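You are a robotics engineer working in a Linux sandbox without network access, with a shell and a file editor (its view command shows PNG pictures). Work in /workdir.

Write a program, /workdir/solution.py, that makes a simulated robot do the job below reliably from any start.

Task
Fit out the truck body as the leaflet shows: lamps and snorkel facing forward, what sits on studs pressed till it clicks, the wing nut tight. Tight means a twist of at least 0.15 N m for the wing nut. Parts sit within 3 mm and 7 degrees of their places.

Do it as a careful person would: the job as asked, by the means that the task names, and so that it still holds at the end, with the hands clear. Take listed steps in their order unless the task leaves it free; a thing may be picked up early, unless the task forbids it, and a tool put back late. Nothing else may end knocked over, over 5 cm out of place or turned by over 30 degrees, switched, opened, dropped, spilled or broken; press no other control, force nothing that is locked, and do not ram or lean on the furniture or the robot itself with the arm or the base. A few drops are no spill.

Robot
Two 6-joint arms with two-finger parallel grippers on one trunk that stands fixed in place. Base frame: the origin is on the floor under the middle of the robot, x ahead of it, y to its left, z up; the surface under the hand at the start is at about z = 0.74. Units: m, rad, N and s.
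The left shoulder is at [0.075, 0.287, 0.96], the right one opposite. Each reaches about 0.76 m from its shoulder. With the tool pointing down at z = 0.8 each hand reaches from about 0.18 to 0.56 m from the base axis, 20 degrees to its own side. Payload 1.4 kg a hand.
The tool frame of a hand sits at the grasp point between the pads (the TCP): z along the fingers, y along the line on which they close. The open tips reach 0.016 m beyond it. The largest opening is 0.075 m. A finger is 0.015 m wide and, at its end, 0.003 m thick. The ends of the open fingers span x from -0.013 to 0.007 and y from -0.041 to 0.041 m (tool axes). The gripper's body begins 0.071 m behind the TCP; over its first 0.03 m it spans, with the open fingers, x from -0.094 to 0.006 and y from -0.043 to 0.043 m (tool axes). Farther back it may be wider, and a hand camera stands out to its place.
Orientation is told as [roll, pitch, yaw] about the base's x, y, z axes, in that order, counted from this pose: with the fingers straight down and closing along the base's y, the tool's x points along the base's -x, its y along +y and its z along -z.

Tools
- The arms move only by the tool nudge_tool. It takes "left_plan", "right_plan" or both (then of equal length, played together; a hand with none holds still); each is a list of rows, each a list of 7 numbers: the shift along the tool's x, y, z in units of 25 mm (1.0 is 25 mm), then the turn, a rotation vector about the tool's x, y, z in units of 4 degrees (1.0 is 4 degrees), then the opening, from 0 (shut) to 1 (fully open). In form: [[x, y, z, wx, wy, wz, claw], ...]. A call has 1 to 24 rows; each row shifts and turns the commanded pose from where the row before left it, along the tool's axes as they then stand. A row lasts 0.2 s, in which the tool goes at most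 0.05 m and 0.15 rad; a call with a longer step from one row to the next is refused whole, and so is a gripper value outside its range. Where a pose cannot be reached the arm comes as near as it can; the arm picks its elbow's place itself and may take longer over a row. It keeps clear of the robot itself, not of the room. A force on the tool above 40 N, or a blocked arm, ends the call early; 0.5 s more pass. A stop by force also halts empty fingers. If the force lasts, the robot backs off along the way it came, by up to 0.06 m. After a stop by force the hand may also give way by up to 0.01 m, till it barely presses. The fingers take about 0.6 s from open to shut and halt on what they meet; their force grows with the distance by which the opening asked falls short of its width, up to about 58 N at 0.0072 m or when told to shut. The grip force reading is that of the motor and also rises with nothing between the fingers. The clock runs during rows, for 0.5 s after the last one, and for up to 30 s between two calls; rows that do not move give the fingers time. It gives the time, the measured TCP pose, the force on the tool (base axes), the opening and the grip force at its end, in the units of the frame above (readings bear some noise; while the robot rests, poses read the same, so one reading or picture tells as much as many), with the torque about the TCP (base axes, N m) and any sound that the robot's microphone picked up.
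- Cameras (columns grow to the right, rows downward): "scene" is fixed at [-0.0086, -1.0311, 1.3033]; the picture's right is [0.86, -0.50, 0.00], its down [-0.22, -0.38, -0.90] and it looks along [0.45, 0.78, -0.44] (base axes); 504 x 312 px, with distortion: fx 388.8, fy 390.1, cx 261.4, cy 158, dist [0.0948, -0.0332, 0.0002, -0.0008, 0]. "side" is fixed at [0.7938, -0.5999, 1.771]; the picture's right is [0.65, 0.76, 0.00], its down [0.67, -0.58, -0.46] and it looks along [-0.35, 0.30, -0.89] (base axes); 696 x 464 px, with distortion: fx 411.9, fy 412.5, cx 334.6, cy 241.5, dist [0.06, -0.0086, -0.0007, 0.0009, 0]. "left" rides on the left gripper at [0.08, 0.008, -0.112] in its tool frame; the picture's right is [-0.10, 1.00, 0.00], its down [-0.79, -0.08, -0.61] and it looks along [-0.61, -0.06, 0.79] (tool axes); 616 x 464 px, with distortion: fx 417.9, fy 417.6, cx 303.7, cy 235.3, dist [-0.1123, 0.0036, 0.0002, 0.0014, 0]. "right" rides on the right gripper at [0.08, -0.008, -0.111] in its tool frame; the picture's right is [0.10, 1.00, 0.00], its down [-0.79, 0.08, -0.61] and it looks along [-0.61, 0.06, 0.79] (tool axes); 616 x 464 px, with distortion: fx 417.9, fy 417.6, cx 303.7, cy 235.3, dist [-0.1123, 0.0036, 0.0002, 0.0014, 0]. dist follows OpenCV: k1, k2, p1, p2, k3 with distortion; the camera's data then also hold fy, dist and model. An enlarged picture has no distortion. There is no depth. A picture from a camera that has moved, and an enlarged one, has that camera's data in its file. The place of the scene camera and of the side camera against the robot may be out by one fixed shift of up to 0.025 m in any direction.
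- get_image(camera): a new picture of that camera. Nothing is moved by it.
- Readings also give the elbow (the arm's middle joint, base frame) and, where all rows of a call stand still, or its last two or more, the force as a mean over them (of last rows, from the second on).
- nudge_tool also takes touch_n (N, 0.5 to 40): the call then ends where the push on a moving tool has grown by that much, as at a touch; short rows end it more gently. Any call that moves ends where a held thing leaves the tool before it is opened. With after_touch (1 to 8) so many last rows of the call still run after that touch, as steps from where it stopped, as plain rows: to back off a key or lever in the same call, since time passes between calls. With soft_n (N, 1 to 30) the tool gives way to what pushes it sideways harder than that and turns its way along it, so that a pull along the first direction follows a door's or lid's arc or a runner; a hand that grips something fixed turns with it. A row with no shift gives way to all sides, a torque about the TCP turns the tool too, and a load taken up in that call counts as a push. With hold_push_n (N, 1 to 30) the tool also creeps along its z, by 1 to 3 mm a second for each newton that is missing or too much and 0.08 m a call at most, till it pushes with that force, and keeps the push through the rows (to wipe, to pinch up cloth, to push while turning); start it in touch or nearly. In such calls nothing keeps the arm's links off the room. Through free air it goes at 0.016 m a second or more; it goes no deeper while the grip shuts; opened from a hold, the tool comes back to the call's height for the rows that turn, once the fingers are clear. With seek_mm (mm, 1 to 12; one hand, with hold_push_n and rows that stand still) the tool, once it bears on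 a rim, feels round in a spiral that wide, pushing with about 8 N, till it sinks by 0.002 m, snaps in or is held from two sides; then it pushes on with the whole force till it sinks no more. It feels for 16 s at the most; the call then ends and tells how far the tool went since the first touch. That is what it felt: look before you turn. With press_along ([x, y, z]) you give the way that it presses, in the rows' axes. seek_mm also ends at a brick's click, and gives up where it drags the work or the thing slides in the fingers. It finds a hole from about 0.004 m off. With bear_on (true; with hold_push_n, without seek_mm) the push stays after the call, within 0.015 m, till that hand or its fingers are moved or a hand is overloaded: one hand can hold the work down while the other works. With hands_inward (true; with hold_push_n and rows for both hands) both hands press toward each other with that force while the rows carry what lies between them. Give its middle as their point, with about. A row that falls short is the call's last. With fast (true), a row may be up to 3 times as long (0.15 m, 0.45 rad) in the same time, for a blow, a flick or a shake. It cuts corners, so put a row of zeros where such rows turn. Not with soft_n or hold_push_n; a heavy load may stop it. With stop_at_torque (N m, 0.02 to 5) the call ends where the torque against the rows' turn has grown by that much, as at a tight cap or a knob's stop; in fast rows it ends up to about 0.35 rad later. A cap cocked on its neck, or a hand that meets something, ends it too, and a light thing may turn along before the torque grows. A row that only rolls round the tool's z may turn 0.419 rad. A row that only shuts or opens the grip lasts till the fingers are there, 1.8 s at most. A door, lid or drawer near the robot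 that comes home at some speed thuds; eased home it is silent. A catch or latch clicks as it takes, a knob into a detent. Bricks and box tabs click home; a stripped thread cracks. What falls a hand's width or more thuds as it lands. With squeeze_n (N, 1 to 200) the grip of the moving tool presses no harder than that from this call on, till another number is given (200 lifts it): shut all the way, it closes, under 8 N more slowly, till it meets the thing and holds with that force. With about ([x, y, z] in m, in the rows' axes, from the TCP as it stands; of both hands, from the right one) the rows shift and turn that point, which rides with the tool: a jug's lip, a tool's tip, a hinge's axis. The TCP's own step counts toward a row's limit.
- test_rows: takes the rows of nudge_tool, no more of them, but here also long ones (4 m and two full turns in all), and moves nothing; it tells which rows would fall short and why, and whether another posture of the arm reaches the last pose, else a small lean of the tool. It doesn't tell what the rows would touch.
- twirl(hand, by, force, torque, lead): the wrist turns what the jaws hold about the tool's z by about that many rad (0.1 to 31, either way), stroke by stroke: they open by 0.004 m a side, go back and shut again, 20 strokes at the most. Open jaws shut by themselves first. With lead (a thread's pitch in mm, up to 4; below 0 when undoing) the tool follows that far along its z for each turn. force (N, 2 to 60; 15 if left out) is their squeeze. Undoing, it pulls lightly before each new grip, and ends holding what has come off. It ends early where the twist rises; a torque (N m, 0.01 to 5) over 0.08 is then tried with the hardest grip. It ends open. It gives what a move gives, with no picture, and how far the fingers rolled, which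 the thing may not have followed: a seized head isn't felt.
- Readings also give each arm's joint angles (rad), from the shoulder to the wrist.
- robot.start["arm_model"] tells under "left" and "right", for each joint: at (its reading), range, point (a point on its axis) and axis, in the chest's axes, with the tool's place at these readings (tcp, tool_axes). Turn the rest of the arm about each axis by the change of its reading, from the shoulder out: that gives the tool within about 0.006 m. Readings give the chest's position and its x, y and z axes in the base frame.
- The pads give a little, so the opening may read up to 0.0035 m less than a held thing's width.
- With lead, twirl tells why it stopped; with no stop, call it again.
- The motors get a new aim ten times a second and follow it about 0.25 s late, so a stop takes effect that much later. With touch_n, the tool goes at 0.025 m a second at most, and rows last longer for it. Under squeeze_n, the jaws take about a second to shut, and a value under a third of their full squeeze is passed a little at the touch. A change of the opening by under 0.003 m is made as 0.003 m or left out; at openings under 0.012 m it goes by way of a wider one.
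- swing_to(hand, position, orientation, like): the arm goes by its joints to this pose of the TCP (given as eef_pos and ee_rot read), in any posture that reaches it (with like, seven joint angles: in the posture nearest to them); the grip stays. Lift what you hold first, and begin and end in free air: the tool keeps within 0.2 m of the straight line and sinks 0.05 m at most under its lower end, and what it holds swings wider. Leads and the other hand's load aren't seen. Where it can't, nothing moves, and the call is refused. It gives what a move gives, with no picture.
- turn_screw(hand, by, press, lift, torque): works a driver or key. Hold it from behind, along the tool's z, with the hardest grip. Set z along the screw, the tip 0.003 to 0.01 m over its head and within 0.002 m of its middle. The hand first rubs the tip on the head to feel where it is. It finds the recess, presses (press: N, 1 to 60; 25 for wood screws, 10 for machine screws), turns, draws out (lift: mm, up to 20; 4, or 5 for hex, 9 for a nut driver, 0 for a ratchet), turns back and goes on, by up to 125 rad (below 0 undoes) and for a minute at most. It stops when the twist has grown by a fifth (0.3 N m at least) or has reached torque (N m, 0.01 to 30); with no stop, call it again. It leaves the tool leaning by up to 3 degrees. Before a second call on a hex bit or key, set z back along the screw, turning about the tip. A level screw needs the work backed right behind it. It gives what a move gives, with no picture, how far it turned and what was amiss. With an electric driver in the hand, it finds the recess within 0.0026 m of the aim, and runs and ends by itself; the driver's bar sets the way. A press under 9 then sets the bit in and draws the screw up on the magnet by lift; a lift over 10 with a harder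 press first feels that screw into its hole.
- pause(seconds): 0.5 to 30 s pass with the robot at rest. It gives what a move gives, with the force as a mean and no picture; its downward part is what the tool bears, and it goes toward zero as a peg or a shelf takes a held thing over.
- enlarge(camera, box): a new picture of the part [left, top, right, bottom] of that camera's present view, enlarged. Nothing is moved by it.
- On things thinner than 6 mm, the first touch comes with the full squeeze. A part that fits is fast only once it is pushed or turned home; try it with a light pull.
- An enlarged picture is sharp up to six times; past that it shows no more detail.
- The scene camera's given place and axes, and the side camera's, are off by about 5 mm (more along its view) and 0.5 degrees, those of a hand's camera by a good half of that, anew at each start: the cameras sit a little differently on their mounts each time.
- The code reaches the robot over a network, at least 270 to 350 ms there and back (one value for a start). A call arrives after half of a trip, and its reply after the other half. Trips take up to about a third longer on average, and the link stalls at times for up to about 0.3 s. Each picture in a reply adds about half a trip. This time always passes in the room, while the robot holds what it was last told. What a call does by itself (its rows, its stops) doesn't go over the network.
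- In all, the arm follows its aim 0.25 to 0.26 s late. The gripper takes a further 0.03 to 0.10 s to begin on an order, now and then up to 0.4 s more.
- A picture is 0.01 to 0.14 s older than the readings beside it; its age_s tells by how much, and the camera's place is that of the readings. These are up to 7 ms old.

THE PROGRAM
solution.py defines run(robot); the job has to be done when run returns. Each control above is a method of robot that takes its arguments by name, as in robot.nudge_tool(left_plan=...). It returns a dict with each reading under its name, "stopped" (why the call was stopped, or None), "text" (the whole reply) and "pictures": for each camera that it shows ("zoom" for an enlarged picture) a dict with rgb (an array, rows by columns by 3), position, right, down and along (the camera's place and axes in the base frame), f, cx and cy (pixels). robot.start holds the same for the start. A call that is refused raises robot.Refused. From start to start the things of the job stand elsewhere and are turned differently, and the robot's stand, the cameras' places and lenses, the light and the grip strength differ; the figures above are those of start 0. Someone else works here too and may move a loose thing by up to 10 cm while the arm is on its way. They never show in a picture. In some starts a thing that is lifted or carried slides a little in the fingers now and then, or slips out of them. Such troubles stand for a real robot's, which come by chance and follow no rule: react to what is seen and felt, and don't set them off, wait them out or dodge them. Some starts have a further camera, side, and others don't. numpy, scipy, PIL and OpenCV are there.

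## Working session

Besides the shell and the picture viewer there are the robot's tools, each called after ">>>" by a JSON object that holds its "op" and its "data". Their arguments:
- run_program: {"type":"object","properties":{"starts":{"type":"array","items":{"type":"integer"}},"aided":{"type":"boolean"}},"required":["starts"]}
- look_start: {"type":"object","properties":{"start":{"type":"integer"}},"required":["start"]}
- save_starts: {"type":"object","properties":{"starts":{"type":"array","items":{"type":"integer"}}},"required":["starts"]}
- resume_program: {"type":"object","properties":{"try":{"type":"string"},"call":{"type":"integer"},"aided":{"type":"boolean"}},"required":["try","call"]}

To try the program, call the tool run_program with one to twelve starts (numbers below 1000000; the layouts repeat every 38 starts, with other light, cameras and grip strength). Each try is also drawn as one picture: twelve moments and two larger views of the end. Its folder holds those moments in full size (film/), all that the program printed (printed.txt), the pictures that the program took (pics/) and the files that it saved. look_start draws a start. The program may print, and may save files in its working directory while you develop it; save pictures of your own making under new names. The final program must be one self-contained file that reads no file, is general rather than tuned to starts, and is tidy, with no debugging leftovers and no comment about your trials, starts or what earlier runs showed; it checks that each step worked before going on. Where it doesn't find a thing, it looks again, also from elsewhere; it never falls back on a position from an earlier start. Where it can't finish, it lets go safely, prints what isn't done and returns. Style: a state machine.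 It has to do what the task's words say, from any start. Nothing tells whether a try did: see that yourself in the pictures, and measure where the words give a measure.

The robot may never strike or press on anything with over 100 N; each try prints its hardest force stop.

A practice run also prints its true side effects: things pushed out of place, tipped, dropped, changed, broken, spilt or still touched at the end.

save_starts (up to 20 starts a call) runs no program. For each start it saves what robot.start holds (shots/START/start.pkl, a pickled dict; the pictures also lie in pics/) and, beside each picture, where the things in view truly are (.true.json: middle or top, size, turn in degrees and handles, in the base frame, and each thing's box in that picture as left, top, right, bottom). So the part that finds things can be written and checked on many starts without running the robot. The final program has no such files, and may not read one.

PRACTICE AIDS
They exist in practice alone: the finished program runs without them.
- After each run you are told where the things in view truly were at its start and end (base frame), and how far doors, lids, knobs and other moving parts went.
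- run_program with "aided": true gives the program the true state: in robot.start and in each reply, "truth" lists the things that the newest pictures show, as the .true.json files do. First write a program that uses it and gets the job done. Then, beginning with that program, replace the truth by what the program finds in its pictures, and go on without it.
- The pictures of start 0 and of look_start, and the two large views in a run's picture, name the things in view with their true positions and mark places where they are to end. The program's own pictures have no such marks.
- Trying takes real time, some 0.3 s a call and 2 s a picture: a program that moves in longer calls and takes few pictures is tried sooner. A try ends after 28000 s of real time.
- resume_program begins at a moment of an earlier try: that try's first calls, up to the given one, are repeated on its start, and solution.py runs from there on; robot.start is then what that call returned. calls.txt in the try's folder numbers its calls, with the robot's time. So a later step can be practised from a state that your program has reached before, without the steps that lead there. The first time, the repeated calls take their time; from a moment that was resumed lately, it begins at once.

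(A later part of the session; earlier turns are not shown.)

```bash
cd /workdir; cat src/f_world.py
```

```text
# ---------------------------------------------------------------- what is where: one Kalman filter over arms, cameras and things

PALM = Shape(palm())
FINGERS = [Shape([(corners * (1, side, 1), paint, edges) for corners, paint, edges in finger()]) for side in SIDES]


def spread_of(position, angle):
    """A covariance from standard deviations in mm and degrees."""
    return np.diag(np.r_[np.broadcast_to(position, 3) * MM, np.broadcast_to(angle, 3) * DEG] ** 2)


def spread_about(place, point, position, angle):
    """The same for turns about a point and along the world's axes, told in the axes of a pose."""
    change = adjoint(inv(place) @ shift(point))
    return change @ spread_of(position, angle) @ change.T


def resting(solid, rotation, spot, height=TABLE_Z):
    """The pose in which a solid lies on a level top with its middle over a spot."""
    bottom = (rotation[..., 2, :] @ solid.corners.T).min(-1, keepdims=True)
    return poses(rotation, np.concatenate([spot[..., :2] - (rotation @ solid.middle)[..., :2], height - bottom], -1))


def settled(kind, place, height=TABLE_Z):
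    """The nearest pose in which a thing can lie."""
    options = [(rest, place @ twin) for rest in kind.lies for twin in kind.twins]
    rest, turned = max(options, key=lambda option: option[0][2] @ option[1][2, :3])
    turn = turned[:3, :3] @ rest.T
    rotation = rot_z(np.arctan2(turn[1, 0] - turn[0, 1], turn[0, 0] + turn[1, 1])) @ rest @ turned[:3, :3].T @ place[:3, :3]
    return resting(kind.solid, rotation, carry(place, kind.solid.middle), height)


def lying_spread(solid, place, position, yaw, tilt=0.3):
    return spread_about(place, carry(place, solid.middle), (position, position, 0.2), (tilt, tilt, yaw))


class Frame:
    """An uncertain pose that rides on a parent: an arm, another frame, or the world (None)."""

    def __init__(self, world, parent, local, spread):
        self.parent, self.local, self.slots = parent, local, world.claim(self, spread)

    def correct(self, step):
        self.local = self.local @ pose_of(step)

    @property
    def pose(self):
        return self.local if self.parent is None else self.parent.pose @ self.local

    def slopes(self, size):
        slopes = np.zeros((6, size)) if self.parent is None else adjoint(inv(self.local)) @ self.parent.slopes(size)
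        slopes[:, self.slots] += np.eye(6)
        return slopes


class Thing(Frame):
    def __init__(self, world, name, local):
        super().__init__(world, None, local, spread_of(100, 30))
        self.name, self.kind, self.solid = name, KINDS[name], KINDS[name].solid
        self.home = local
        world.things.append(self)

    @property
    def middle(self):
        return carry(self.pose, self.solid.middle)

    @property
    def foot(self):
        return self.kind.feet(self.pose).mean(0)

    def misfit(self, seat):
        """How far the worst of its pegs is beside and above its place at a pose, and by what angle it leans."""
        misses = self.kind.feet(self.pose) - self.kind.feet(seat)
        return norm(misses[:, :2], axis=1).max(), misses[:, 2].max(), np.arccos(np.clip(self.pose[2, 2], -1, 1))

    def rides_on(self, frame):
        return self is frame or self.parent is frame or (isinstance(self.parent, Thing) and self.parent.rides_on(frame))


class Camera(Frame):
    def __init__(self, world, name, picture, arm):
        self.name, self.gain, self.lens = name, None, {key: picture[key] for key in ('f', 'cx', 'cy')}
        self.size = np.array(np.shape(picture['rgb'])[1::-1])
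        self.given = camera_pose(picture) if arm is None else inv(arm.read) @ camera_pose(picture)
        super().__init__(world, arm, self.given, spread_of(16, 0.6) if arm is None else spread_of(2.5, 0.3))

    def view(self, picture):
        view = View(picture, self.gain)
        view.camera, self.gain = self, view.gain
        view.offset = inv(self.given if self.parent is None else self.parent.read @ self.given) @ camera_pose(picture)
        return view

    def pixels(self, points):
        return points[..., :2] / np.maximum(points[..., 2:], 1e-3) * self.lens['f'] + (self.lens['cx'], self.lens['cy'])


class Arm:
    """An arm's readings, and how its tool truly lies off them: by joint offsets, play, a tilt, a shift and a wandering rest."""
    DOUBTS = np.r_[0.012, 0.012, 0.02, 0.03, 0.03, 0.03, [0.0015] * 6, [0.004] * 3, [0.018] * 3, [0.0013] * 3, [0.004] * 3]

    def __init__(self, world, hand, reply):
        self.hand, self.errors, self.slots = hand, np.zeros(len(self.DOUBTS)), world.claim(self, np.diag(self.DOUBTS ** 2))
        self.q, self.play = read_posture(reply, hand), np.zeros(6)
        self.aim, self.learnt, self.opening, self.adrift = self.q, np.zeros((2, 6)), OPEN, True
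        self.held, self.hold = None, 0.0
        self.note(reply)

    def note(self, reply):
        """Takes in the readings and tells how far the joints went."""
        self.read, self.width = read_pose(reply, self.hand), reply[self.hand + '_width']
        self.force = np.array(reply.get(self.hand + '_mean force', reply[self.hand + '_ft_force']))
        self.moment = np.array(reply[self.hand + '_moment'])
        before, self.q = self.q, read_posture(reply, self.hand)
        self.play = (self.play + (self.q - before) / 0.002).clip(-1, 1)
        return norm(self.q - before)

    @property
    def emptied(self):
        return self.width < 0.3 * self.hold

    def leads(self, q, ways):
        """How far each joint's aim must lead to move it one way (1, -1) against its friction, or to leave it at ease (0)."""
        reach = UPPER_ARM * np.sin(q[1]) + FOREARM * np.sin(q[1] + q[2] - BEND)
        friction = np.array([0.006, max(0.074 * reach - 0.006, 0.006), 0.013, 0.017, 0.017, 0.012])
        return ways * friction + ((1 + ways) * self.learnt[0] + (1 - ways) * self.learnt[1]) / 2

    def aims(self, postures):
        """Aims that lead the joints through closely spaced postures, and the ways in which they last move."""
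        at, ways, aims = self.q, np.zeros(6), []
        for q in postures:
            at, ways = q, np.where(np.abs(q - at) > 1e-5, np.sign(q - at), ways)
            aims.append(q + self.leads(q, ways))
        return aims, ways

    def learn(self, wanted, ways):
        self.learnt += 0.35 * np.array([ways > 0, ways < 0]) * (wanted - self.q).clip(-0.015, 0.015)
        self.learnt = 0.97 * self.learnt.clip(-0.04, 0.04)

    def correct(self, step):
        self.errors = self.errors + step

    def effects(self, q):
        """The tool's pose as read, and the shift and turn (world axes) that each error gives it."""
        points, axes, tool = chain(self.hand, q)
        joints = np.concatenate([np.cross(axes, tool[..., None, :3, 3] - points), axes], -1)
        plain = np.broadcast_to(np.eye(6), joints.shape)
        return tool, np.concatenate([joints, joints * self.play[:, None], plain, plain], -2)

    def tool(self, q):
        tool, effects = self.effects(q)
        return displaced(tool, self.errors @ effects)

    def posture(self, tool):
        """The readings at which the tool truly has this pose, and their distance from the joints' limits."""
        q, margin = backward(self.hand, tool)
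        for _ in range(3):
            q, margin = backward(self.hand, displaced(tool, -self.errors @ self.effects(q)[1]))
        return q, margin

    @property
    def pose(self):
        return self.tool(self.q)

    def slopes(self, size):
        slopes = np.zeros((6, size))
        slopes[:, self.slots] = adjoint(pose(self.pose[:3, :3].T)) @ self.effects(self.q)[1].T
        return slopes

    def balls(self):
        return np.vstack([placed(self.pose, hand_balls(self.width)), link_balls(self.hand, self.q)])


def displaced(tools, steps):
    spins = Rotation.from_rotvec(steps[..., 3:].reshape(-1, 3)).as_matrix().reshape(steps.shape[:-1] + (3, 3))
    return poses(spins @ tools[..., :3, :3], tools[..., :3, 3] + steps[..., :3])


class World:
    def __init__(self, start):
        self.spread, self.owners, self.things, self.lost = np.zeros((0, 0)), [], [], []
        self.arms = {hand: Arm(self, hand, start) for hand in HANDS}
        self.cameras = {name: Camera(self, name, picture, self.arms.get(name)) for name, picture in start['pictures'].items()}
        self.grid, self.span = None, np.zeros((2, 2))

    def claim(self, owner, spread):
        first = len(self.spread)
        self.spread = block_diag(self.spread, spread)
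        self.owners.append(owner)
        return slice(first, len(self.spread))

    def note(self, reply):
        for arm in self.arms.values():
            kept, rest = np.exp(-arm.note(reply) / 0.6), slice(arm.slots.stop - 6, arm.slots.stop)
            arm.errors[-6:] *= kept
            self.spread[rest] *= kept
            self.spread[:, rest] *= kept
            self.spread[rest, rest] += (1 - kept ** 2) * np.diag(arm.DOUBTS[-6:] ** 2)

    def doubt(self, frame, spread):
        self.spread[frame.slots, frame.slots] += spread

    def put(self, frame, parent, local, spread):
        """Forgets what was known of a frame and places it anew."""
        frame.parent, frame.local = parent, local
        self.spread[frame.slots], self.spread[:, frame.slots] = 0, 0
        self.doubt(frame, spread)

    def relabel(self, thing, twin):
        """Turns a thing's axes to others in which it is the same."""
        change, thing.local = adjoint(inv(twin)), thing.local @ twin
        self.spread[thing.slots] = change @ self.spread[thing.slots]
        self.spread[:, thing.slots] = self.spread[:, thing.slots] @ change.T

    def lay(self, thing, camera, height=TABLE_Z, blur=2.5):
        """Takes a thing to have come to rest, within some mm of the line on which a camera now has it."""
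        place = settled(thing.kind, thing.pose, height)
        self.put(thing, None, place, lying_spread(thing.solid, place, 100, 30, thing.kind.wobble))
        sight = np.r_[unit(thing.middle - camera.pose[:3, 3]) @ place[:3, :3], 0, 0, 0]
        spread = spread_about(place, thing.middle, blur, (90, 90, 3)) + 0.01 * np.outer(sight, sight)
        self.fuse(camera, thing, inv(camera.pose) @ place, inv(spread))

    def lose(self, thing):
        """Leaves a thing, and what rides on it, out of account till it is found again."""
        self.hand_over(thing, None)
        self.lost += [one for one in self.things if one.rides_on(thing)]
        self.things = [one for one in self.things if one not in self.lost]

    def admit(self, name, place):
        """A thing that has been found, for the first time or again."""
        known = [thing for thing in self.lost if thing.name == name and thing.parent is None]
        if not known:
            return Thing(self, name, place)
        known[0].local = place
        self.things += [one for one in self.lost if one.rides_on(known[0])]
        self.lost = [one for one in self.lost if one not in self.things]
        return known[0]

    def between(self, base, frame):
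        """The pose of a frame in another, and its slopes with all that is uncertain."""
        size = len(self.spread)
        if base is None:
            return frame.pose, frame.slopes(size)
        place = inv(base.pose) @ frame.pose
        return place, frame.slopes(size) - adjoint(inv(place)) @ base.slopes(size)

    def spread_between(self, base, frame):
        slopes = self.between(base, frame)[1]
        return slopes @ self.spread @ slopes.T

    def hand_over(self, frame, parent):
        """Lets a frame ride on another parent from now on."""
        frame.local, slopes = self.between(parent, frame)
        frame.parent = parent
        self.spread[frame.slots] = slopes @ self.spread
        self.spread[:, frame.slots] = self.spread @ slopes.T

    def fuse(self, base, frame, measured, information, pull=np.zeros(6)):
        """Takes in a measurement of a frame's pose in another."""
        total = np.zeros(len(self.spread))
        for _ in range(3):
            place, slopes = self.between(base, frame)
            shared = self.spread @ slopes.T
            gain = shared @ inv(np.eye(6) + information @ slopes @ shared)
            step = gain @ (information @ (slopes @ total - step_of(inv(measured) @ place)) + pull) - total
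            total += step
            for owner in self.owners:
                owner.correct(step[owner.slots])
        self.spread -= gain @ information @ shared.T
        self.spread = (self.spread + self.spread.T) / 2

    def obstacles(self, *left_out):
        things = self.things + [thing for thing in self.lost if thing.name == 'truck' or thing.parent is not None]
        solids = [(thing.solid, thing.pose) for thing in things if not any(thing.rides_on(frame) for frame in left_out)]
        return solids + [STAND]

    def named(self, name):
        return [thing for thing in self.things if thing.name == name]

    # -------- pictures

    def scene(self, eye):
        """The things, then each hand's palm and two fingers, then the robot's stand, as a camera at this pose has them."""
        scene = [(thing.solid, thing.pose) for thing in self.things]
        for arm in self.arms.values():
            tool = arm.pose
            scene += [(PALM, tool)] + [(shape, tool @ shift(side * Y * arm.width / 2)) for shape, side in zip(FINGERS, SIDES)]
        return [(shape, inv(eye) @ place) for shape, place in scene] + [(KINDS['stand'].solid, inv(eye))]

    def expose(self, view):
        """Evens out the camera's exposure by the paints that the view should show."""
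        eye = view.camera.pose @ view.offset
        pixels = view.size * (np.indices((24, 24)).reshape(2, -1).T + 0.5) / 24
        rays = view.rays(pixels)
        _, which, _, paint, _ = cast(self.scene(eye), rays)
        spots = on_plane(inv(eye) @ shift(TABLE_Z * Z), rays)[:, :2]
        known = np.where(which < 0, (np.abs(spots - (0.5, -0.1)) < (0.25, 0.55)).all(1), which < len(self.things))
        weights = known / PAINT_SPREADS[paint, 0] ** 2 * np.where(PAINT_TONES[paint, 0] > 5, 1, 0.2)
        if known.sum() > 40:
            ratios = (np.exp(PAINT_TONES[paint, 0]) - 42) / (view.colours(pixels).sum(1) + 3)
            order = ratios.argsort()
            view.brighten(np.clip(ratios[order[np.searchsorted(weights[order].cumsum(), 0.4 * weights.sum())]], 0.5, 1.5))
            view.factor = ratios[order[np.searchsorted(weights[order].cumsum(), 0.4 * weights.sum())]]  # dev

    def accept(self, view, frame, match, floor, offset=np.eye(4)):
        """Fuses a match in a view, allowing for the faults of the model."""
        soften, change = inv(np.eye(6) + match.information @ floor), adjoint(inv(offset))
        self.fuse(view.camera, frame, view.offset @ match.place @ inv(offset),
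                  change.T @ soften @ match.information @ change, change.T @ soften @ match.pull)

    def see_grid(self, view):
        eye, floor = view.camera.pose @ view.offset, spread_of(0.2, 0.03)
        if self.grid is None:
            match = GridMatch(view, inv(eye) @ shift((0.45, 0, TABLE_Z)), spread_of((300, 300, 15), (4, 4, 30)), self.scene(eye))
            if match.quality < 0.5 or match.length < 100:
                return False
            found = eye @ match.place
            self.grid = Frame(self, None, pose(rot_z(vector_of(found[:3, :3])[2]), (*found[:2, 3], TABLE_Z)), spread_of((100, 100, 0), (0, 0, 20)))
        else:
            spread = self.spread_between(view.camera, self.grid) + spread_of(0.5, 0.1)
            match = GridMatch(view, inv(eye) @ self.grid.pose, spread, self.scene(eye))
            log('   grid', view.camera.name, match.quality, match.length, getattr(match, 'surprise', 0))  # dev
            if match.quality < 0.5 or match.length < 80 or match.surprise > 35:
                return False
            if max(spread[0, 0], spread[1, 1]) > (0.2 * PITCH) ** 2:  # one line may be taken for the next
                floor = spread_of((500, 500, 0.2), 0.03)
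            else:
                self.span = np.sort(np.vstack([self.span, 0.98 * match.span]), 0)[[0, -1]]
        self.accept(view, self.grid, match, floor)
        return True

    def see_fingers(self, view):
        """Sets a hand's camera right against the fingers that it shows."""
        arm = view.camera.parent
        for k, side in enumerate(SIDES):
            scene, offset = self.scene(view.camera.pose @ view.offset), shift(side * Y * arm.width / 2)
            index, change = len(self.things) + 3 * HANDS.index(arm.hand) + 1 + k, adjoint(inv(offset))
            spread = change @ self.spread_between(view.camera, arm) @ change.T + spread_of(0.3, 0.2)
            match = Match(view, scene, index, spread, search(view, scene, index, spread)[0])
            log('   finger', arm.hand, match.quality, match.length, match.surprise)  # dev
            if match.quality > 0.4 and match.surprise < 30:
                self.accept(view, arm, match, spread_of(0.4, 0.3), offset)

    def see(self, view, thing, least=0.45):
        """Looks for a thing where it should be: True if it is there, False if not, None if it is out of sight."""
        scene, index = self.scene(view.camera.pose @ view.offset), self.things.index(thing)
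        outline = Outline(view, scene, index, 150)
        if len(outline) < 12:
            return None
        middle = outline.points.mean(0)
        flaw = 0.25 * MM / norm(outline.points.std(0))  # by this share the part of it that is in view may differ from its model
        sight = np.r_[middle - inv(scene[index][1])[:3, 3], 0, 0, 0]
        floor = spread_about(np.eye(4), middle, 0.15, np.hypot(0.05, flaw / DEG)) + flaw ** 2 * np.outer(sight, sight)
        spread = self.spread_between(view.camera, thing) + floor
        slopes = outline.slopes(view, scene[index][1])[1]
        wide = np.einsum('ni,ij,nj->n', slopes, spread, slopes).mean() > 2.5 ** 2
        guesses = [None] + ([search(view, scene, index, spread)[0]] if wide else [])
        match = max((Match(view, scene, index, spread, guess) for guess in guesses), key=lambda match: match.quality - 0.005 * match.surprise)
        log('   see', view.camera.name, thing.name, 'wide' * int(wide), match.quality, match.length / MM, match.surprise, step_of(inv(scene[index][1]) @ match.place) * UNITS)  # dev
        if match.length < min(1.2 * thing.solid.radius, 0.1):
            return None
        if match.quality < least or match.surprise > 30:
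            return False
        self.accept(view, thing, match, floor)
        return True
```

```bash
cd /workdir; cat src/h_survey.py
```

```text
# ---------------------------------------------------------------- finding things

# paints by which things are noticed: the kinds that show each, how high it lies (mm), and its least and most area (mm2)
SIGNS = {
    'orange': (('board',), 19, 900, 4500), 'green': (('case',), 20, 600, 4500), 'blue': (('water can',), 25, 200, 2600),
    'teal': (('cooler',), 15, 100, 2600), 'yellow': (('lamp',), 14, 70, 420), 'brass': (('nut',), 7, 50, 520),
    'red': (('fuel can', 'winch', 'extinguisher'), 20, 50, 2600), 'white': (('tyre', 'cooler'), 33, 700, 2600),
    'black': (('rack', 'tyre', 'snorkel'), 12, 400, 30000), 'steel': (('bull bar',), 20, 1000, 16000),
    'wood': (('pallet',), 8, 2500, 7000),
}
WORKSPACE = np.array([(0.14, -0.85), (0.86, 0.75)])
NEEDED = collections.Counter([name for name, _, _ in JOB] + ['truck', 'pallet'])
CELLS = np.mgrid[0.18:0.8:0.05, -0.75:0.6:0.05, TABLE_Z + 0.01:1:1].reshape(3, -1).T
PALLET_Z = TABLE_Z + 12 * MM
FINGERS_BAND = 0.27  # how far down a hand camera's rays may point before the hand crowds its picture


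def coverage(view, scene, index):
    """How much the pixels that a shape of a scene would cover speak for it: their mean, and their area."""
    shape, place = scene[index]
    corners = view.pixels(carry(place, shape.corners))
    low, high = corners.min(0).clip(0, view.size - 1), corners.max(0).clip(0, view.size - 1)
    pixels = low + (high - low) * (np.indices((36, 36)).reshape(2, -1).T + 0.5) / 36
    _, which, _, paint, _ = cast(scene, view.rays(pixels))
    own = which == index
    if not own.any():
        return 0.0, 0.0
    tones = tone(view.colours(pixels[own]))
    odds = (likeness(tones, paint[own]) + 0.03) / np.maximum(likeness(tones, 0), 0.1)
    return np.log(odds).mean(), own.mean() * (high - low).prod() * (carry(place, shape.middle)[2] / view.focus[0]) ** 2


def closeness(points, spots, reach):
    return np.exp(-0.5 * (cdist(points[:, :2], np.reshape(spots, (-1, 3))[:, :2]) / reach) ** 2).sum(1)


def glints(view):
    """Where sharp streaks without colour lie, as polished tubes make them, filled in."""
    streaks = cv2.GaussianBlur(sum(view.sharpness), (0, 0), 2) > 1.0
    return cv2.dilate(streaks.astype(np.uint8), np.ones((7, 7), np.uint8)) > 0


class Surveyor:
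    """Takes pictures and brings the world up to date with them."""

    def __init__(self, driver):
        self.driver, self.world, self.random = driver, driver.world, driver.random
        self.hints = []  # kinds and places that are worth another look

    def read(self, view, things, strict=None):
        """Looks for known things in a view, the biggest first, and tells which are there. One of them may have to show well."""
        eye = inv(view.camera.pose @ view.offset)
        sizes = {}
        for thing in things:
            middle = carry(eye, thing.middle)
            size = thing.solid.radius / max(middle[2], 0.02)
            if middle[2] > -thing.solid.radius and view.holds(view.pixels(middle), -1.5 * size * view.focus[0]):
                sizes[thing] = size
        return {thing: self.world.see(view, thing, 0.58 if thing is strict else 0.45) for thing in sorted(sizes, key=sizes.get, reverse=True)}

    def look(self, camera, things, around=None, radius=0.0, strict=None):
        view = self.driver.picture(camera, around, radius)
        if view is None:
            return {}
        if camera.parent is not None and (around is None or radius > 0.06):
            self.world.see_grid(view)
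        seen = self.read(view, things, strict)
        snap(self.world, view, things)  # dev
        return seen

    def taken(self, view):
        """The pixels of a view that the hands, the robot's stand and known things other than the pallet account for."""
        eye = view.camera.pose @ view.offset
        scene = self.world.scene(eye)
        if view.taken[0] != len(scene):
            coarse = np.stack(np.meshgrid(np.arange(1.5, view.size[0], 4), np.arange(1.5, view.size[1], 4)), -1)
            _, which, _, paint, _ = cast(scene, view.rays(coarse.reshape(-1, 2)))
            hits = ((which >= 0) & (paint != PAINT_INDEX['wood'])).reshape(coarse.shape[:2]).astype(np.uint8)
            if view.camera.parent is not None:
                hits[view.rays(coarse)[..., 1] > FINGERS_BAND] = 1
            view.taken = len(scene), cv2.dilate(cv2.resize(hits, tuple(view.size), interpolation=cv2.INTER_NEAREST), np.ones((9, 9), np.uint8))
        return view.taken[1]

    def spots(self, view, paint, height, least, most):
        """Places where a paint shows and nothing known accounts for it."""
        eye = view.camera.pose @ view.offset
        mask = glints(view) if paint == 'steel' else view.like(PAINT_INDEX[paint]) > np.maximum(0.25, view.like(0))
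        mask = mask.astype(np.uint8)
        if paint != 'steel':
            mask = cv2.morphologyEx(mask, cv2.MORPH_OPEN, np.ones((3, 3), np.uint8))
        mask &= 1 - self.taken(view)
        _, _, sizes, centres = cv2.connectedComponentsWithStats(cv2.morphologyEx(mask, cv2.MORPH_CLOSE, np.ones((5, 5), np.uint8)))
        level = inv(eye) @ shift(Z * (TABLE_Z + height * MM))
        points = on_plane(level, view.rays(centres[1:])) + Z * (TABLE_Z + height * MM)
        areas = sizes[1:, 4] * (norm(points - eye[:3, 3], axis=1) / view.focus[0] / MM) ** 2
        good = (areas > least) & (areas < most) & (points[:, :2] > WORKSPACE[0]).all(1) & (points[:, :2] < WORKSPACE[1]).all(1)
        return points[good][np.argsort(-areas[good])]

    def identify(self, view, names, spot, height=TABLE_Z):
        """The likeliest of some kinds near a spot, with its pose; None if the likeness is too poor to be sure."""
        eye = view.camera.pose @ view.offset
        keep_case('identify', self.world, view, names=names, spot=spot, height=height)  # dev
        scene, trials, best = self.world.scene(eye) + [None], [], None
        blur = self.world.spread_between(None, view.camera)
        for name in names:
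            kind = KINDS[name]
            step = (15 if kind.solid.radius > 0.04 else 22.5) * DEG
            fallen = any(thing.name == name for thing in self.world.lost) and name != 'truck'
            for rest, yaw in [(rest, yaw) for rest in (kind.lies if fallen else kind.rests)
                              for yaw in np.arange(0, 2 * np.pi / (kind.folds if abs(rest[2, 2]) > 0.9 else 1) - 1e-6, step)]:
                middle = carry(resting(kind.solid, rest, spot, height), kind.solid.middle)
                along_ray = spot + (spot - eye[:3, 3]) * (middle[2] - spot[2]) / (spot[2] - eye[2, 3])
                place = resting(kind.solid, rot_z(yaw) @ rest, along_ray, height)
                scene[-1] = (kind.solid, inv(eye) @ place)
                spread = lying_spread(kind.solid, place, 3 + (0.3 if name == 'bull bar' else 0.17) * kind.solid.radius / MM, 8, kind.wobble)
                guess, score = search(view, scene, len(scene) - 1, spread, effort=0.4)
                trials.append((score, name, guess))
        trials.sort(key=lambda trial: -trial[0])
        for name in names:
            kind = KINDS[name]
            for _, _, guess in [trial for trial in trials if trial[1] == name][:6]:
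                scene[-1] = (kind.solid, guess)
                change = adjoint(inv(view.offset @ guess))
                spread = lying_spread(kind.solid, eye @ guess, 4, 6, kind.wobble) + change @ blur @ change.T
                guess = search(view, scene, len(scene) - 1, spread)[0]
                match = Match(view, scene, len(scene) - 1, spread, guess)
                scene[-1] = (kind.solid, match.place)
                likely, area = coverage(view, scene, len(scene) - 1)
                worth = likely * area + 0.01 * (match.quality - 0.35) * match.length
                if match.length > 1.5 * kind.solid.radius and (best is None or worth > best[0]):
                    best = worth, name, eye @ match.place, match.quality, likely
        if best is None:
            return None
        _, name, place, quality, likely = best
        solid = KINDS[name].solid
        points = carry(inv(eye) @ place, solid.balls[:, :3])
        shown = (view.holds(view.pixels(points)) & (cast(scene[:-1], unit(points))[0] > norm(points, axis=1))).mean()
        room = clearance(placed(place, solid.balls), [(thing.solid, thing.pose) for thing in self.world.things] + [STAND], 0)
        log('  identify', view.camera.name, names, spot, name, 'q', quality, 'l', likely, 'shown', shown, 'room', room / MM, carry(place, solid.middle))  # dev
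        _LOG['identify'] = name, place, quality, likely, shown, room  # dev
        if name == 'truck':
            return (name, place) if likely > 0 and quality > 0.42 and shown > 0.3 else None
        if likely > 0 and room > -0.003 and quality > 0.58:
            if shown > (0.7 if name == 'rack' else 0.5) and quality > 0.58 + 0.05 * (room < 0.008) + 0.4 * max(0.75 - shown, 0):
                return name, place
            self.hints.append((name, carry(place, solid.middle)))

    def enter(self, view, name, place, height=TABLE_Z):
        """Adds a thing that a view shows to the world."""
        thing = self.world.admit(name, place)
        self.world.lay(thing, view.camera, height, 10 if name in ('truck', 'leaflet') else 3)
        if name != 'leaflet':
            self.world.see(view, thing, 0.3)
        return thing

    def find_truck(self, view):
        for spot in self.spots(view, 'tan', 85, 12000, 200000)[:2]:
            found = self.identify(view, ('truck',), spot)
            if found:
                return self.enter(view, *found)

    def find_leaflet(self, view):
        """The leaflet stands behind the truck; it is known by its dense print on white."""
        light = view.tones[..., 0]
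        busy = cv2.blur(np.abs(light - cv2.blur(light, (3, 3))), (7, 7)) > 0.012
        paper = cv2.dilate(((light > PAINT_TONES[0, 0] + 0.1) & (np.abs(view.tones[..., 1:]).max(-1) < 0.05)).astype(np.uint8), np.ones((7, 7)))
        printed = (busy * paper).astype(np.float32)
        across, up = np.mgrid[-1.2:1.21:0.1, -0.14:1.15:0.08].reshape(2, -1)
        points, inside = MM * np.c_[149 * up, 212 * across, 260 * up], (np.abs(across) < 1.01) & (up > 0) & (up < 1)
        eye, random = view.camera.pose @ view.offset, np.random.default_rng(0)
        open_to_view = 1 - self.taken(view).astype(np.float32)
        trials, scale = np.c_[self.world.named('truck')[0].middle[None, :2] + (0.22, 0), 0], np.array([0.08, 0.12, 0.12])
        for _ in range(7):
            trials = (trials[:, None] + scale * random.normal(size=(len(trials), 1500 // len(trials), 3))).reshape(-1, 3)
            places = poses(turns(2, trials[:, 2]), np.c_[trials[:, :2], np.full(len(trials), TABLE_Z)])
            pixels = view.pixels(placed(inv(eye) @ places, np.c_[points, 0 * up])[..., :3]).astype(np.float32)
            votes = cv2.remap((printed - 0.45) * open_to_view, pixels, None, cv2.INTER_NEAREST)
            scores = votes @ np.where(inside, 1, -0.6) / inside.sum() - 0.1 * trials[:, 2] ** 2
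            trials, scale = trials[np.argsort(-scores)[:15]], 0.6 * scale
        log('  leaflet', trials[0], scores.max())  # dev
        if scores.max() > 0.15:
            self.enter(view, 'leaflet', places[scores.argmax()])

    def missing(self):
        return [name for name, count in NEEDED.items() if len(self.world.named(name)) < count]

    def discover(self, view):
        """Looks closely at each spot in a view that may be a missing thing."""
        if 'truck' in self.missing() and not self.find_truck(view):
            return
        fallen = [thing.name for thing in self.world.lost if thing.name in ('lamp', 'winch')]
        for paint, (names, *limits) in [*SIGNS.items(), ('black', (fallen, 10, 150, 1200))]:
            tried = []
            while set(names) & set(self.missing()) and len(tried) < 5:
                spots = [spot for spot in self.spots(view, paint, *limits) if all(norm(spot - old) > 0.012 for old in tried)]
                if not spots:
                    break
                tried.append(spots[0])
                wanted = [name for name in names if name in self.missing()]
                close = self.driver.picture(view.camera, spots[0], 0.015 + 1.3 * max(KINDS[name].solid.radius for name in wanted))
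                on_pallet = paint == 'orange' and all(norm(pallet.middle - spots[0]) < 0.045 for pallet in self.world.named('pallet'))
                height = PALLET_Z if on_pallet else TABLE_Z
                found = self.identify(close, names, spots[0], height)
                if found and found[0] in wanted:
                    self.enter(close, *found, height)
                snap(self.world, close)  # dev
        boards = self.world.named('board')
        if 'pallet' in self.missing() and len(boards) == 2:
            self.enter(view, 'pallet', pose(boards[0].pose[:3, :3], np.r_[(boards[0].middle + boards[1].middle)[:2] / 2, TABLE_Z]))

    def sights(self, arm, postures, points):
        """For each posture, how well the hand's camera would show each of some points, 0 to 1."""
        camera = self.world.cameras[arm.hand]
        eyes = arm.tool(postures) @ camera.local
        local = (points - eyes[:, None, :3, 3]) @ eyes[:, :3, :3]
        pixels, distance = camera.pixels(local), norm(local, axis=-1)
        shown = (local[..., 2] > 0.05) & ((pixels > 45) & (pixels < camera.size - 45)).all(-1) & (unit(local)[..., 1] < FINGERS_BAND - 0.05)
        hand = [(PALM, inv(camera.local))] + [(shape, inv(camera.local) @ shift(side * Y * (arm.width / 2 - 0.004))) for shape, side in zip(FINGERS, SIDES)]
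        shown[shown] = (cast(hand, unit(local[shown]))[1] < 0) & (cast(hand, unit(local[shown]) + 0.07 * Y)[1] < 0)
        rows, columns = np.nonzero(shown)
        rising = unit(eyes[rows, :3, 3] - points[columns])
        ray = points[columns, None] + rising[:, None] * np.arange(0.012, 0.25, 0.025)[:, None]
        big = [(thing.solid, thing.pose) for thing in self.world.things if thing.name in ('truck', 'leaflet')] + self.world.obstacles()[-1:]
        shown[rows, columns] = (clearance(np.concatenate([ray, 0 * ray[..., :1]], -1), big, 0, 0.005) > 0.004) & (rising[:, 2] > 0.5)
        return shown * np.clip(0.45 / distance, 0, 1)

    def vantage(self, arm, points, weights):
        """A posture high over the table from which the hand's camera shows the most of some points, and how well it does."""
        swivel, out, height, lean, roll = self.random.uniform((-1.3, 0.12, 0.96, -0.6, -2), (1.3, 0.55, 1.12, 0.5, 2), (400, 5)).T
        spots = SHOULDERS[arm.hand] * (1, 1, 0) + np.c_[out * np.cos(swivel), out * np.sin(swivel), height]
        postures, margins = arm.posture(poses(turns(2, swivel) @ turns(1, lean) @ DOWN @ turns(2, roll), spots))
        postures = postures[(margins > 0.08) & (np.abs(spots[:, 1]) < 0.7) & (spots[:, 1] * SHOULDERS[arm.hand][1] > -0.02)]
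        postures = postures[self.driver.room(arm, postures, hand_balls(OPEN), self.world.obstacles(arm), False) > 0.039]
        sights = self.sights(arm, postures, points)
        best = (sights @ weights / (3 + norm(postures - arm.q, axis=1))).argmax()
        return postures[best], sights[best]

    def scan(self, points, weights, most):
        """Takes the hands' cameras round to show some points till nothing is missing."""
        for _ in range(most):
            hints, self.hints = [spot for name, spot in self.hints if name in self.missing()], []
            weights = weights + 4 * closeness(points, hints, 0.04).clip(None, 1)
            if not self.missing() or weights.max() < 0.1:
                return
            options = [(arm, *self.vantage(arm, points, weights)) for arm in self.world.arms.values() if arm.held is None]
            arm, posture, sight = max(options, key=lambda option: option[2] @ weights)
            log('scan', arm.hand, posture, sight @ weights, weights.sum(), self.missing())  # dev
            weights = weights * (1 - 0.85 * sight)
            try:
                self.driver.travel(arm, posture)
            except Trouble as trouble:
                log('  trouble', trouble)  # dev
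                continue
            self.take_in(self.driver.picture(self.world.cameras[arm.hand]))
            if 'truck' in self.missing() or not self.world.named('leaflet'):
                self.overview()

    def take_in(self, view):
        if view.camera.parent is not None:
            self.world.see_grid(view)
        self.read(view, self.world.things)
        self.discover(view)
        snap(self.world, view)  # dev

    def overview(self):
        """Looks for the truck and the leaflet with the fixed cameras."""
        for camera in self.world.cameras.values():
            if camera.parent is None:
                view = self.driver.picture(camera)
                if self.world.named('truck'):
                    self.world.see(view, self.world.named('truck')[0])
                if (self.world.named('truck') or self.find_truck(view)) and not self.world.named('leaflet'):
                    self.find_leaflet(view)
                snap(self.world, view)  # dev

    def search(self):
        """Looks for what is missing, first of all round the places where things were lost."""
        if 'truck' in self.missing():
            self.overview()
        self.scan(CELLS, 0.15 + 3 * closeness(CELLS, [thing.middle for thing in self.world.lost], 0.08), 12)

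    def survey(self):
        self.overview()
        for hand in HANDS:
            view = self.driver.picture(self.world.cameras[hand])
            self.world.see_fingers(view)
            self.take_in(view)
        self.scan(CELLS, np.exp(-0.5 * (((CELLS[:, :2] - (0.3, -0.1)) / (0.27, 0.5)) ** 2).sum(1)), 24)
```

```bash
cd /workdir; sed -n 225,268p src/i_plan.py; cat src/e_parts.py
```

```text
        return move

    def bring(self, things, goals, base=None):
        """The next move that takes one of some like things to one of some poses on a base, or on the table."""
        kind, riders = things[0].kind, [thing for thing in things if thing.parent is not None or base is None]
        final, goal = self.efforts(kind.grasps, goals if base is None else base.pose @ goals, self.world.obstacles(*riders), base and kind.entry, kind.push)
        move = self.route(riders or things, final)
        if move.place is None:
            move.place, move.base = goals[goal[self.arms.index(move.arm), kind.grasps.index(move.grasp)]], base
        return move

    def aside(self, thing, berth):
        """A move that takes a thing off the reserved part of the table, to where it is handy later on."""
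        steps = [step for step in JOB if step.name == thing.name]
        ends = berth @ seats_on_truck(steps[0]) if steps else thing.home[None]
        around = [(KINDS['truck'].solid, berth)] * len(steps[:1]) + [STAND]
        return self.route([thing], self.efforts(thing.kind.grasps, ends, around, thing.kind.entry)[0].clip(None, 3), False)

    # -------- the truck's place

    def lane(self, truck, berth):
        """The space that the truck crosses on its way to a pose."""
        return [(KINDS['berth'].solid, place) for place in slide(truck.pose, berth, 0.03)]

    def in_lane(self, truck, berth):
        """The loose things that the truck would come close to: what lies on another first, then the biggest."""
        lane, loose = self.lane(truck, berth), [thing for thing in self.world.things if thing.parent is None and thing is not truck]
        found = [thing for thing in loose if clearance(placed(thing.pose, thing.solid.balls), lane, 0) < (0.002 if thing.name == 'leaflet' else 0.012)]
        above = [thing for thing in loose if any(one.name == 'pallet' and lies_on(thing, one) for one in found)]
        return above + sorted([thing for thing in found if thing not in above], key=lambda thing: -thing.solid.radius)

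    def load(self, truck, place):
        """The truck and what is on it, were it at another pose."""
        return [(thing.solid, place @ inv(truck.pose) @ thing.pose) for thing in self.world.things if thing.rides_on(truck)]

    def eases(self, truck):
        """For each loose part, a function that tells what it costs to take it beside some solids in the truck's stead."""
        def ease(thing, rough, solids):
            obstacles = solids + self.world.obstacles(thing, truck)
            least = self.efforts(thing.kind.grasps, thing.pose @ thing.kind.twins, obstacles)[0].min()
            if np.isfinite(least) or not rough():
                return least
            return REGRASP + (self.efforts(rough(), thing.pose[None], obstacles)[0] + rough().costs).min()
        return {thing: functools.partial(ease, thing, functools.cache(functools.partial(self.rough_grasps, thing)))


# ---------------------------------------------------------------- the parts: how each can be held, and where it belongs

@dataclasses.dataclass(eq=False)
class Pinch:
    """Where the fingers can close on a thing (mm, in its own axes)."""
    point: tuple
    axis: np.ndarray
    width: float
    depths: tuple   # how far the fingertips may reach past the point
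    cost: float = 0.0
    arc: float = 180     # by how many degrees the hand may be turned about the axis
    skims: bool = False  # the fingertips have to slide on the table


@dataclasses.dataclass(eq=False)
class Grasp:
    pinch: Pinch
    tool: np.ndarray
    cost: float = 0.0
    rough: bool = False  # the pads do not lie flat on the thing, which may turn between them

    @property
    def width(self):
        return self.pinch.width * MM


class Grasps(list):
    """Grasps with their poses, the spaces they need and their costs as arrays."""

    def __init__(self, grasps):
        super().__init__(grasps)
        self.tools = np.array([grasp.tool for grasp in self]).reshape(-1, 4, 4)
        self.costs, self.widths = np.array([grasp.cost for grasp in self]), np.array([grasp.width for grasp in self])

    def sweeps(self):
        return sweeps(self.tools, self.widths + 6 * MM)

    def where(self, good):
        return Grasps(itertools.compress(self, good))


def spins(count):
    return poses(turns(2, np.arange(count) * 2 * np.pi / count), np.zeros(3))


UPRIGHT = np.eye(3)


@dataclasses.dataclass(eq=False)
class Kind:
    """What is known of a kind of thing beforehand. Lengths are in mm, in the thing's own axes."""
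    pieces: object
    pinches: tuple = ()
    folds: int = 1            # it is the same again after this part of a turn about its z
    pegs: tuple = ((0, 0),)   # where studs, or the walls of a holder, first meet it
    entry: float = 6          # how high over its seat they do so
    crown: tuple = None       # where a fingertip can press it home, if it clicks
    push: float = 0           # and with how many newtons
    rests: tuple = (UPRIGHT,)  # how it usually lies on the table
    wobble: float = 0.3       # and by how many degrees it may lean from that
    topples: float = 0        # from how many degrees about its y it falls back upright when let go
    rolls: tuple = ()         # how it lies once it has rolled, if it does not stay on its side
    ends: tuple = ()          # more points at which it can be got hold of

    def solid(self):
        return Solid(self.pieces())

    def feet(self, place):
        """Where its pegs are at a pose."""
        return carry(place, MM * np.array([(x, y, 0) for x, y in self.pegs]))

    def twins(self):
        return spins(self.folds)

    def lies(self):
        """Every way in which it can come to rest, also after a fall."""
        found, corners = [*self.rests, *self.rolls], self.solid.corners - self.solid.balls[:, :3].mean(0)
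        ups = -ConvexHull(corners).equations[:, :3]
        tipped = turns(2, np.arange(8) * np.pi / 4) @ rot_x(10 * DEG) @ Z
        for up in ups[(ups @ corners.T).min(1).argsort()[::-1]]:
            lie = rot_of(unit(np.cross(up, Z) + 1e-9 * X) * np.arccos(np.clip(up[2], -1, 1)))
            steady = (tipped @ lie @ corners.T).min(1).max() < (corners @ up).min() + 0.1 * MM
            if steady and (self.twins[:, :3, :3] @ up @ np.array(found)[:, 2].T).max() < np.cos(25 * DEG):
                found.append(lie)
        return found

    @property
    def leavings(self):
        """The ways in which it may be put down."""
        tilts = [rot_y(share * self.topples * DEG) for share in (-1, -0.5, 0.5, 1) if self.topples]
        return [*self.rests, *tilts]

    def grasps(self):
        """Every way to hold the thing that keeps the hand off the rest of it."""
        found = []
        for pinch in self.pinches:
            start = unit(np.cross(pinch.axis, X if abs(pinch.axis[0]) < 0.01 else Z if abs(pinch.axis[2]) < 0.01 else Y))
            for angle, side, depth in itertools.product(np.arange(-pinch.arc, pinch.arc, 7.5) * DEG, SIDES, pinch.depths):
                along, across = rot_of(pinch.axis * angle) @ start, side * pinch.axis
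                tool = pose(np.c_[np.cross(across, along), across, along], MM * (pinch.point + along * (depth - 16)))
                found.append(Grasp(pinch, tool, pinch.cost + 1 - depth / max(pinch.depths)))
        return self.fitting(found)

    def fitting(self, grasps):
        grasps, itself = Grasps(grasps), [(self.solid, np.eye(4))]
        grasps = grasps.where(clearance(sweeps(grasps.tools, grasps.widths + 5 * MM, 0), itself, -1, MM) > 0.3 * MM)
        faces = grasps.tools[:, None] @ poses(np.eye(3), np.outer(grasps.widths / 2 + MM, SIDES)[..., None] * Y)
        return grasps.where(clearance(placed(faces, FINGER_FACE), itself, -1, MM).min(1) > 0.2 * MM)

    def rough_grasps(self, place, feasible):
        """Ways to get hold of the thing at a pose from any side, among the tool poses that pass a test."""
        ways = np.radians(list(itertools.product(range(0, 360, 15), (0, 12, -12, 24, -24), range(-56, 57, 8))))
        rotations = place[:3, :3].T @ turns(2, ways[:, 0]) @ turns(0, ways[:, 1]) @ turns(1, ways[:, 2]) @ DOWN
        points = np.unique(np.vstack([carry(twin, [pinch.point for pinch in self.pinches] + list(self.ends)) for twin in self.twins]).round(), axis=0)
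        tools = np.array([poses(rotations, MM * (point + rotations[..., 2] * (depth - 16))) for point in points for depth in (6, 2)]).reshape(-1, 4, 4)
        tools = tools[feasible(place @ tools)]
        across = np.arange(-34, 35)
        pad = MM * np.float32([(x, y, z, 0) for y in across for x in (-5, 0, 5) for z in (6, 11, 15)])
        free = clearance(placed(tools, pad).reshape(-1, len(across), 9, 4), [(self.solid, np.eye(4))], -1, MM) > 0
        found = []
        for tool, low, high in zip(tools, np.where(free & (across <= 0), across, -99).max(1), np.where(free & (across >= 0), across, 99).min(1)):
            if 4 < high - low < 64:
                point = carry(tool, MM * np.array([0, (low + high) / 2, 12]))
                pinch, slant = Pinch(point / MM, tool[:3, 1], high - low - 1, ()), abs(place[2, :3] @ tool[:3, 1])
                found.append(Grasp(pinch, tool @ shift(MM * Y * (low + high) / 2), 2 * slant + norm(point - self.solid.middle) / 0.05, True))
        return self.fitting(found)

    def pokes(self):
        """Ways to set the shut fingertips on its crown."""
        shut = Pinch(self.crown, Y, -6, ())
        leans = [rot_z(way) @ rot_y(tilt) @ rot_z(-way) for tilt in np.arange(0, 41, 10) * DEG for way in np.arange(8 if tilt else 1) * np.pi / 4]
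        tools = (poses(np.array(leans), MM * np.array(self.crown))[:, None] @ spins(8) @ pose(DOWN, (0, 0, 0.016))).reshape(-1, 4, 4)
        return Grasps(Grasp(shut, shift(Z * ((self.crown[2] + 1.5) * MM - placed(tool, FINGER_BALLS)[:, 2].min())) @ tool) for tool in tools)


def can_kind(paint):
    pinches = Pinch((0, 0, 31), Y, 33.5, (8, 5)), Pinch((0, 0, 33), X, 15.4, (8, 5)), Pinch((0, 0, 20), Y, 33.5, (5, 2), 0.7)
    return Kind(lambda: can(paint), pinches, 2, ((0, 17), (0, -17)), 14)


def round_pinches(point, axis, about, angles, width, depths, cost=0.0):
    """Pinches on something round, whose axes are turned about it by some degrees."""
    return [Pinch(point, rot_of(about * angle * DEG) @ axis, width, depths, cost + abs(angle) / 60) for angle in angles]


ROLL = 18 * DEG  # by which the nut rolls till a wing touches the table
KINDS = {
    'leaflet': Kind(leaflet, wobble=0.03), 'stand': Kind(stand), 'berth': Kind(lambda: [(slab(486, 194, 0, 150), 'tan', 'none')]),
    'truck': Kind(truck, [Pinch((x, side * 92.4, 80), Y, 5, (13, 10, 7), (-x - 100) / 50) for x in (-105, -125) for side in SIDES] +
                  [Pinch((-228.9, y, 80), X, 5, (13, 10), 4) for y in (-60, 0, 60)], wobble=0.03),
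    'pallet': Kind(pallet, [Pinch((side * 16, 0, 9), X, 7, (3.5, 2)) for side in SIDES], 2),
    'rack': Kind(rack, [pinch for x in (-25, 0, 22) for side in SIDES for pinch in
                        round_pinches((x, side * 76.8, 29.3), Y, X, (0, 25, -25, 45, -45), 5.6, (12, 7), abs(x) / 40)],
                 pegs=((31.6, 48), (31.6, -48), (-52.7, 58), (-52.7, -58)), crown=(-10, 0, 11.3), push=24),
    'lamp': Kind(lamp, round_pinches((2.5, 0, 18.6), Y, X, (0, 15, -15, 30, -30), 20, (7, 5, 3)) +
                 [Pinch((0, 0, 18.6), X, 14, (7, 4), 0.2), Pinch((2, 0, 14.3), Z, 28.6, (6, 3), 1)],
                 crown=(3, 0, 28.6), push=17, rests=(rot_y(-90 * DEG), UPRIGHT)),
    'board': Kind(board, [Pinch((0, 0, 5), Y, 28, (4, 3))], 2, ((29, 0), (-29, 0)), crown=(0, 0, 7.6), push=24, ends=((25, 0, 5),)),
    'case': Kind(case, [Pinch((0, 0, 21), Y, 36, (10, 6)), Pinch((0, 0, 21), X, 57, (10, 6))], 2, ((16, 0), (-16, 0)), crown=(0, 0, 28), push=24),
    'snorkel': Kind(snorkel, [Pinch((0, 0, z), rot_z(a * DEG) @ X, 11.4, (7, 4, 2), cost) for z, cost in ((22, 0), (42, 0.2)) for a in (0, 45, 90, 135)] +
                    [Pinch((0, 0, 63), Y, 10.4, (10, 6), 0.2)], crown=(2, 0, 70.2), push=24, rests=(rot_x(93 * DEG), rot_x(-93 * DEG), UPRIGHT), wobble=1, ends=((0, 0, 6),)),
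    'winch': Kind(winch, [Pinch((0, 0, 18), Y, 46, (9, 5, 3)), Pinch((0, 0, 17), X, 19.7, (7, 5), 0.3), Pinch((0, 0, 13), Z, 26, (7, 4), 0.7)],
                  2, ((0, 14), (0, -14)), crown=(0, 0, 26), push=24, rests=(rot_y(93 * DEG), UPRIGHT), wobble=1, topples=18),
    'bull bar': Kind(bull_bar, round_pinches((0, 0, 72.1), X, Y, (0, 20, -20), 8, (10, 6)) + [Pinch((0, 0, 40.5), Z, 5, (5, 3), 0.5)] +
                     [Pinch((0, side * 62, z), Y, 8, (6, 4, 2), 1) for side in SIDES for z in (19, 27, 48)],
                     2, ((0, 62), (0, -62)), crown=(0, 0, 76.1), push=24, rests=(rot_y(96 * DEG), UPRIGHT)),
    'water can': can_kind('blue'), 'fuel can': can_kind('red'),
    'cooler': Kind(cooler, [Pinch((0, 0, 28), Y, 50.5, (10, 6)), Pinch((0, 0, 28), X, 35, (10, 6))], 2, ((0, 14), (0, -14)), crown=(0, 0, 36.3), push=24),
    'extinguisher': Kind(extinguisher, [Pinch((0, 0, 28), Y, 13.6, (8, 5, 2))], 12, entry=14),
    'tyre': Kind(tyre, [Pinch((0, 0, 28), Y, 16, (6, 4))], 12, entry=42),
    'nut': Kind(wing_nut, [Pinch((0, 0, 13), Y, 31.6, (6, 4, 3, 1.5), 0.3), Pinch((0, 0, 6), X, 13.6, (3.5, 2))] +
                [Pinch((-3, 0, 13), rot_z(side * ROLL / 2) @ Y, 31.6, (4, 3, 2, 1), 0.7, 37.5, True) for side in SIDES],
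                2, entry=9, rests=(rot_y(90 * DEG), UPRIGHT), wobble=5, topples=26, rolls=[rot_y(90 * DEG) @ rot_z(side * ROLL) for side in SIDES], ends=((0, 0, 6),)),
}

STAND = (KINDS['stand'].solid, np.eye(4))
Step = collections.namedtuple('Step', 'name base at')  # a kind, what it goes on, and where (mm)

JOB = [Step('rack', 'truck', (-7.9, 0, 148.1)),
       *[Step('lamp', 'rack', (59.4, y, 11.3)) for y in (57, 19, -19, -57)],
       *[Step('board', 'rack', (-10.5, y, 11.3)) for y in (47, -47)],
       Step('case', 'rack', (-10.4, 0, 11.3)), Step('snorkel', 'truck', (96.4, -79.9, 85.8)),
       Step('winch', 'truck', (226.9, 0, 34.5)), Step('bull bar', 'truck', (226.9, 0, 34.5)),
       Step('water can', 'truck', (-186.3, -52, 62.3)), Step('fuel can', 'truck', (-208.3, -52, 62.3)),
       Step('cooler', 'truck', (-112.7, -50, 62.3)), Step('extinguisher', 'truck', (-157.4, -51.9, 62.3)),
       Step('tyre', 'truck', (-156.6, 38.1, 62.3)), Step('nut', 'truck', (-156.6, 38.1, 95.3))]


def seats_of(step):
    """The poses on its base at which a step's part is in its place."""
    return shift(np.multiply(step.at, MM)) @ (spins(12) if step.name == 'nut' else KINDS[step.name].twins)


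def seats_on_truck(step):
    return (seats_of(JOB[0]) if step.base == 'rack' else np.eye(4)) @ seats_of(step)


def built(place, steps):
    """The solids and poses of a truck at a pose that has the parts of some steps on it."""
    return [(KINDS['truck'].solid, place)] + [(KINDS[step.name].solid, place @ seats_on_truck(step)[0]) for step in steps]
```

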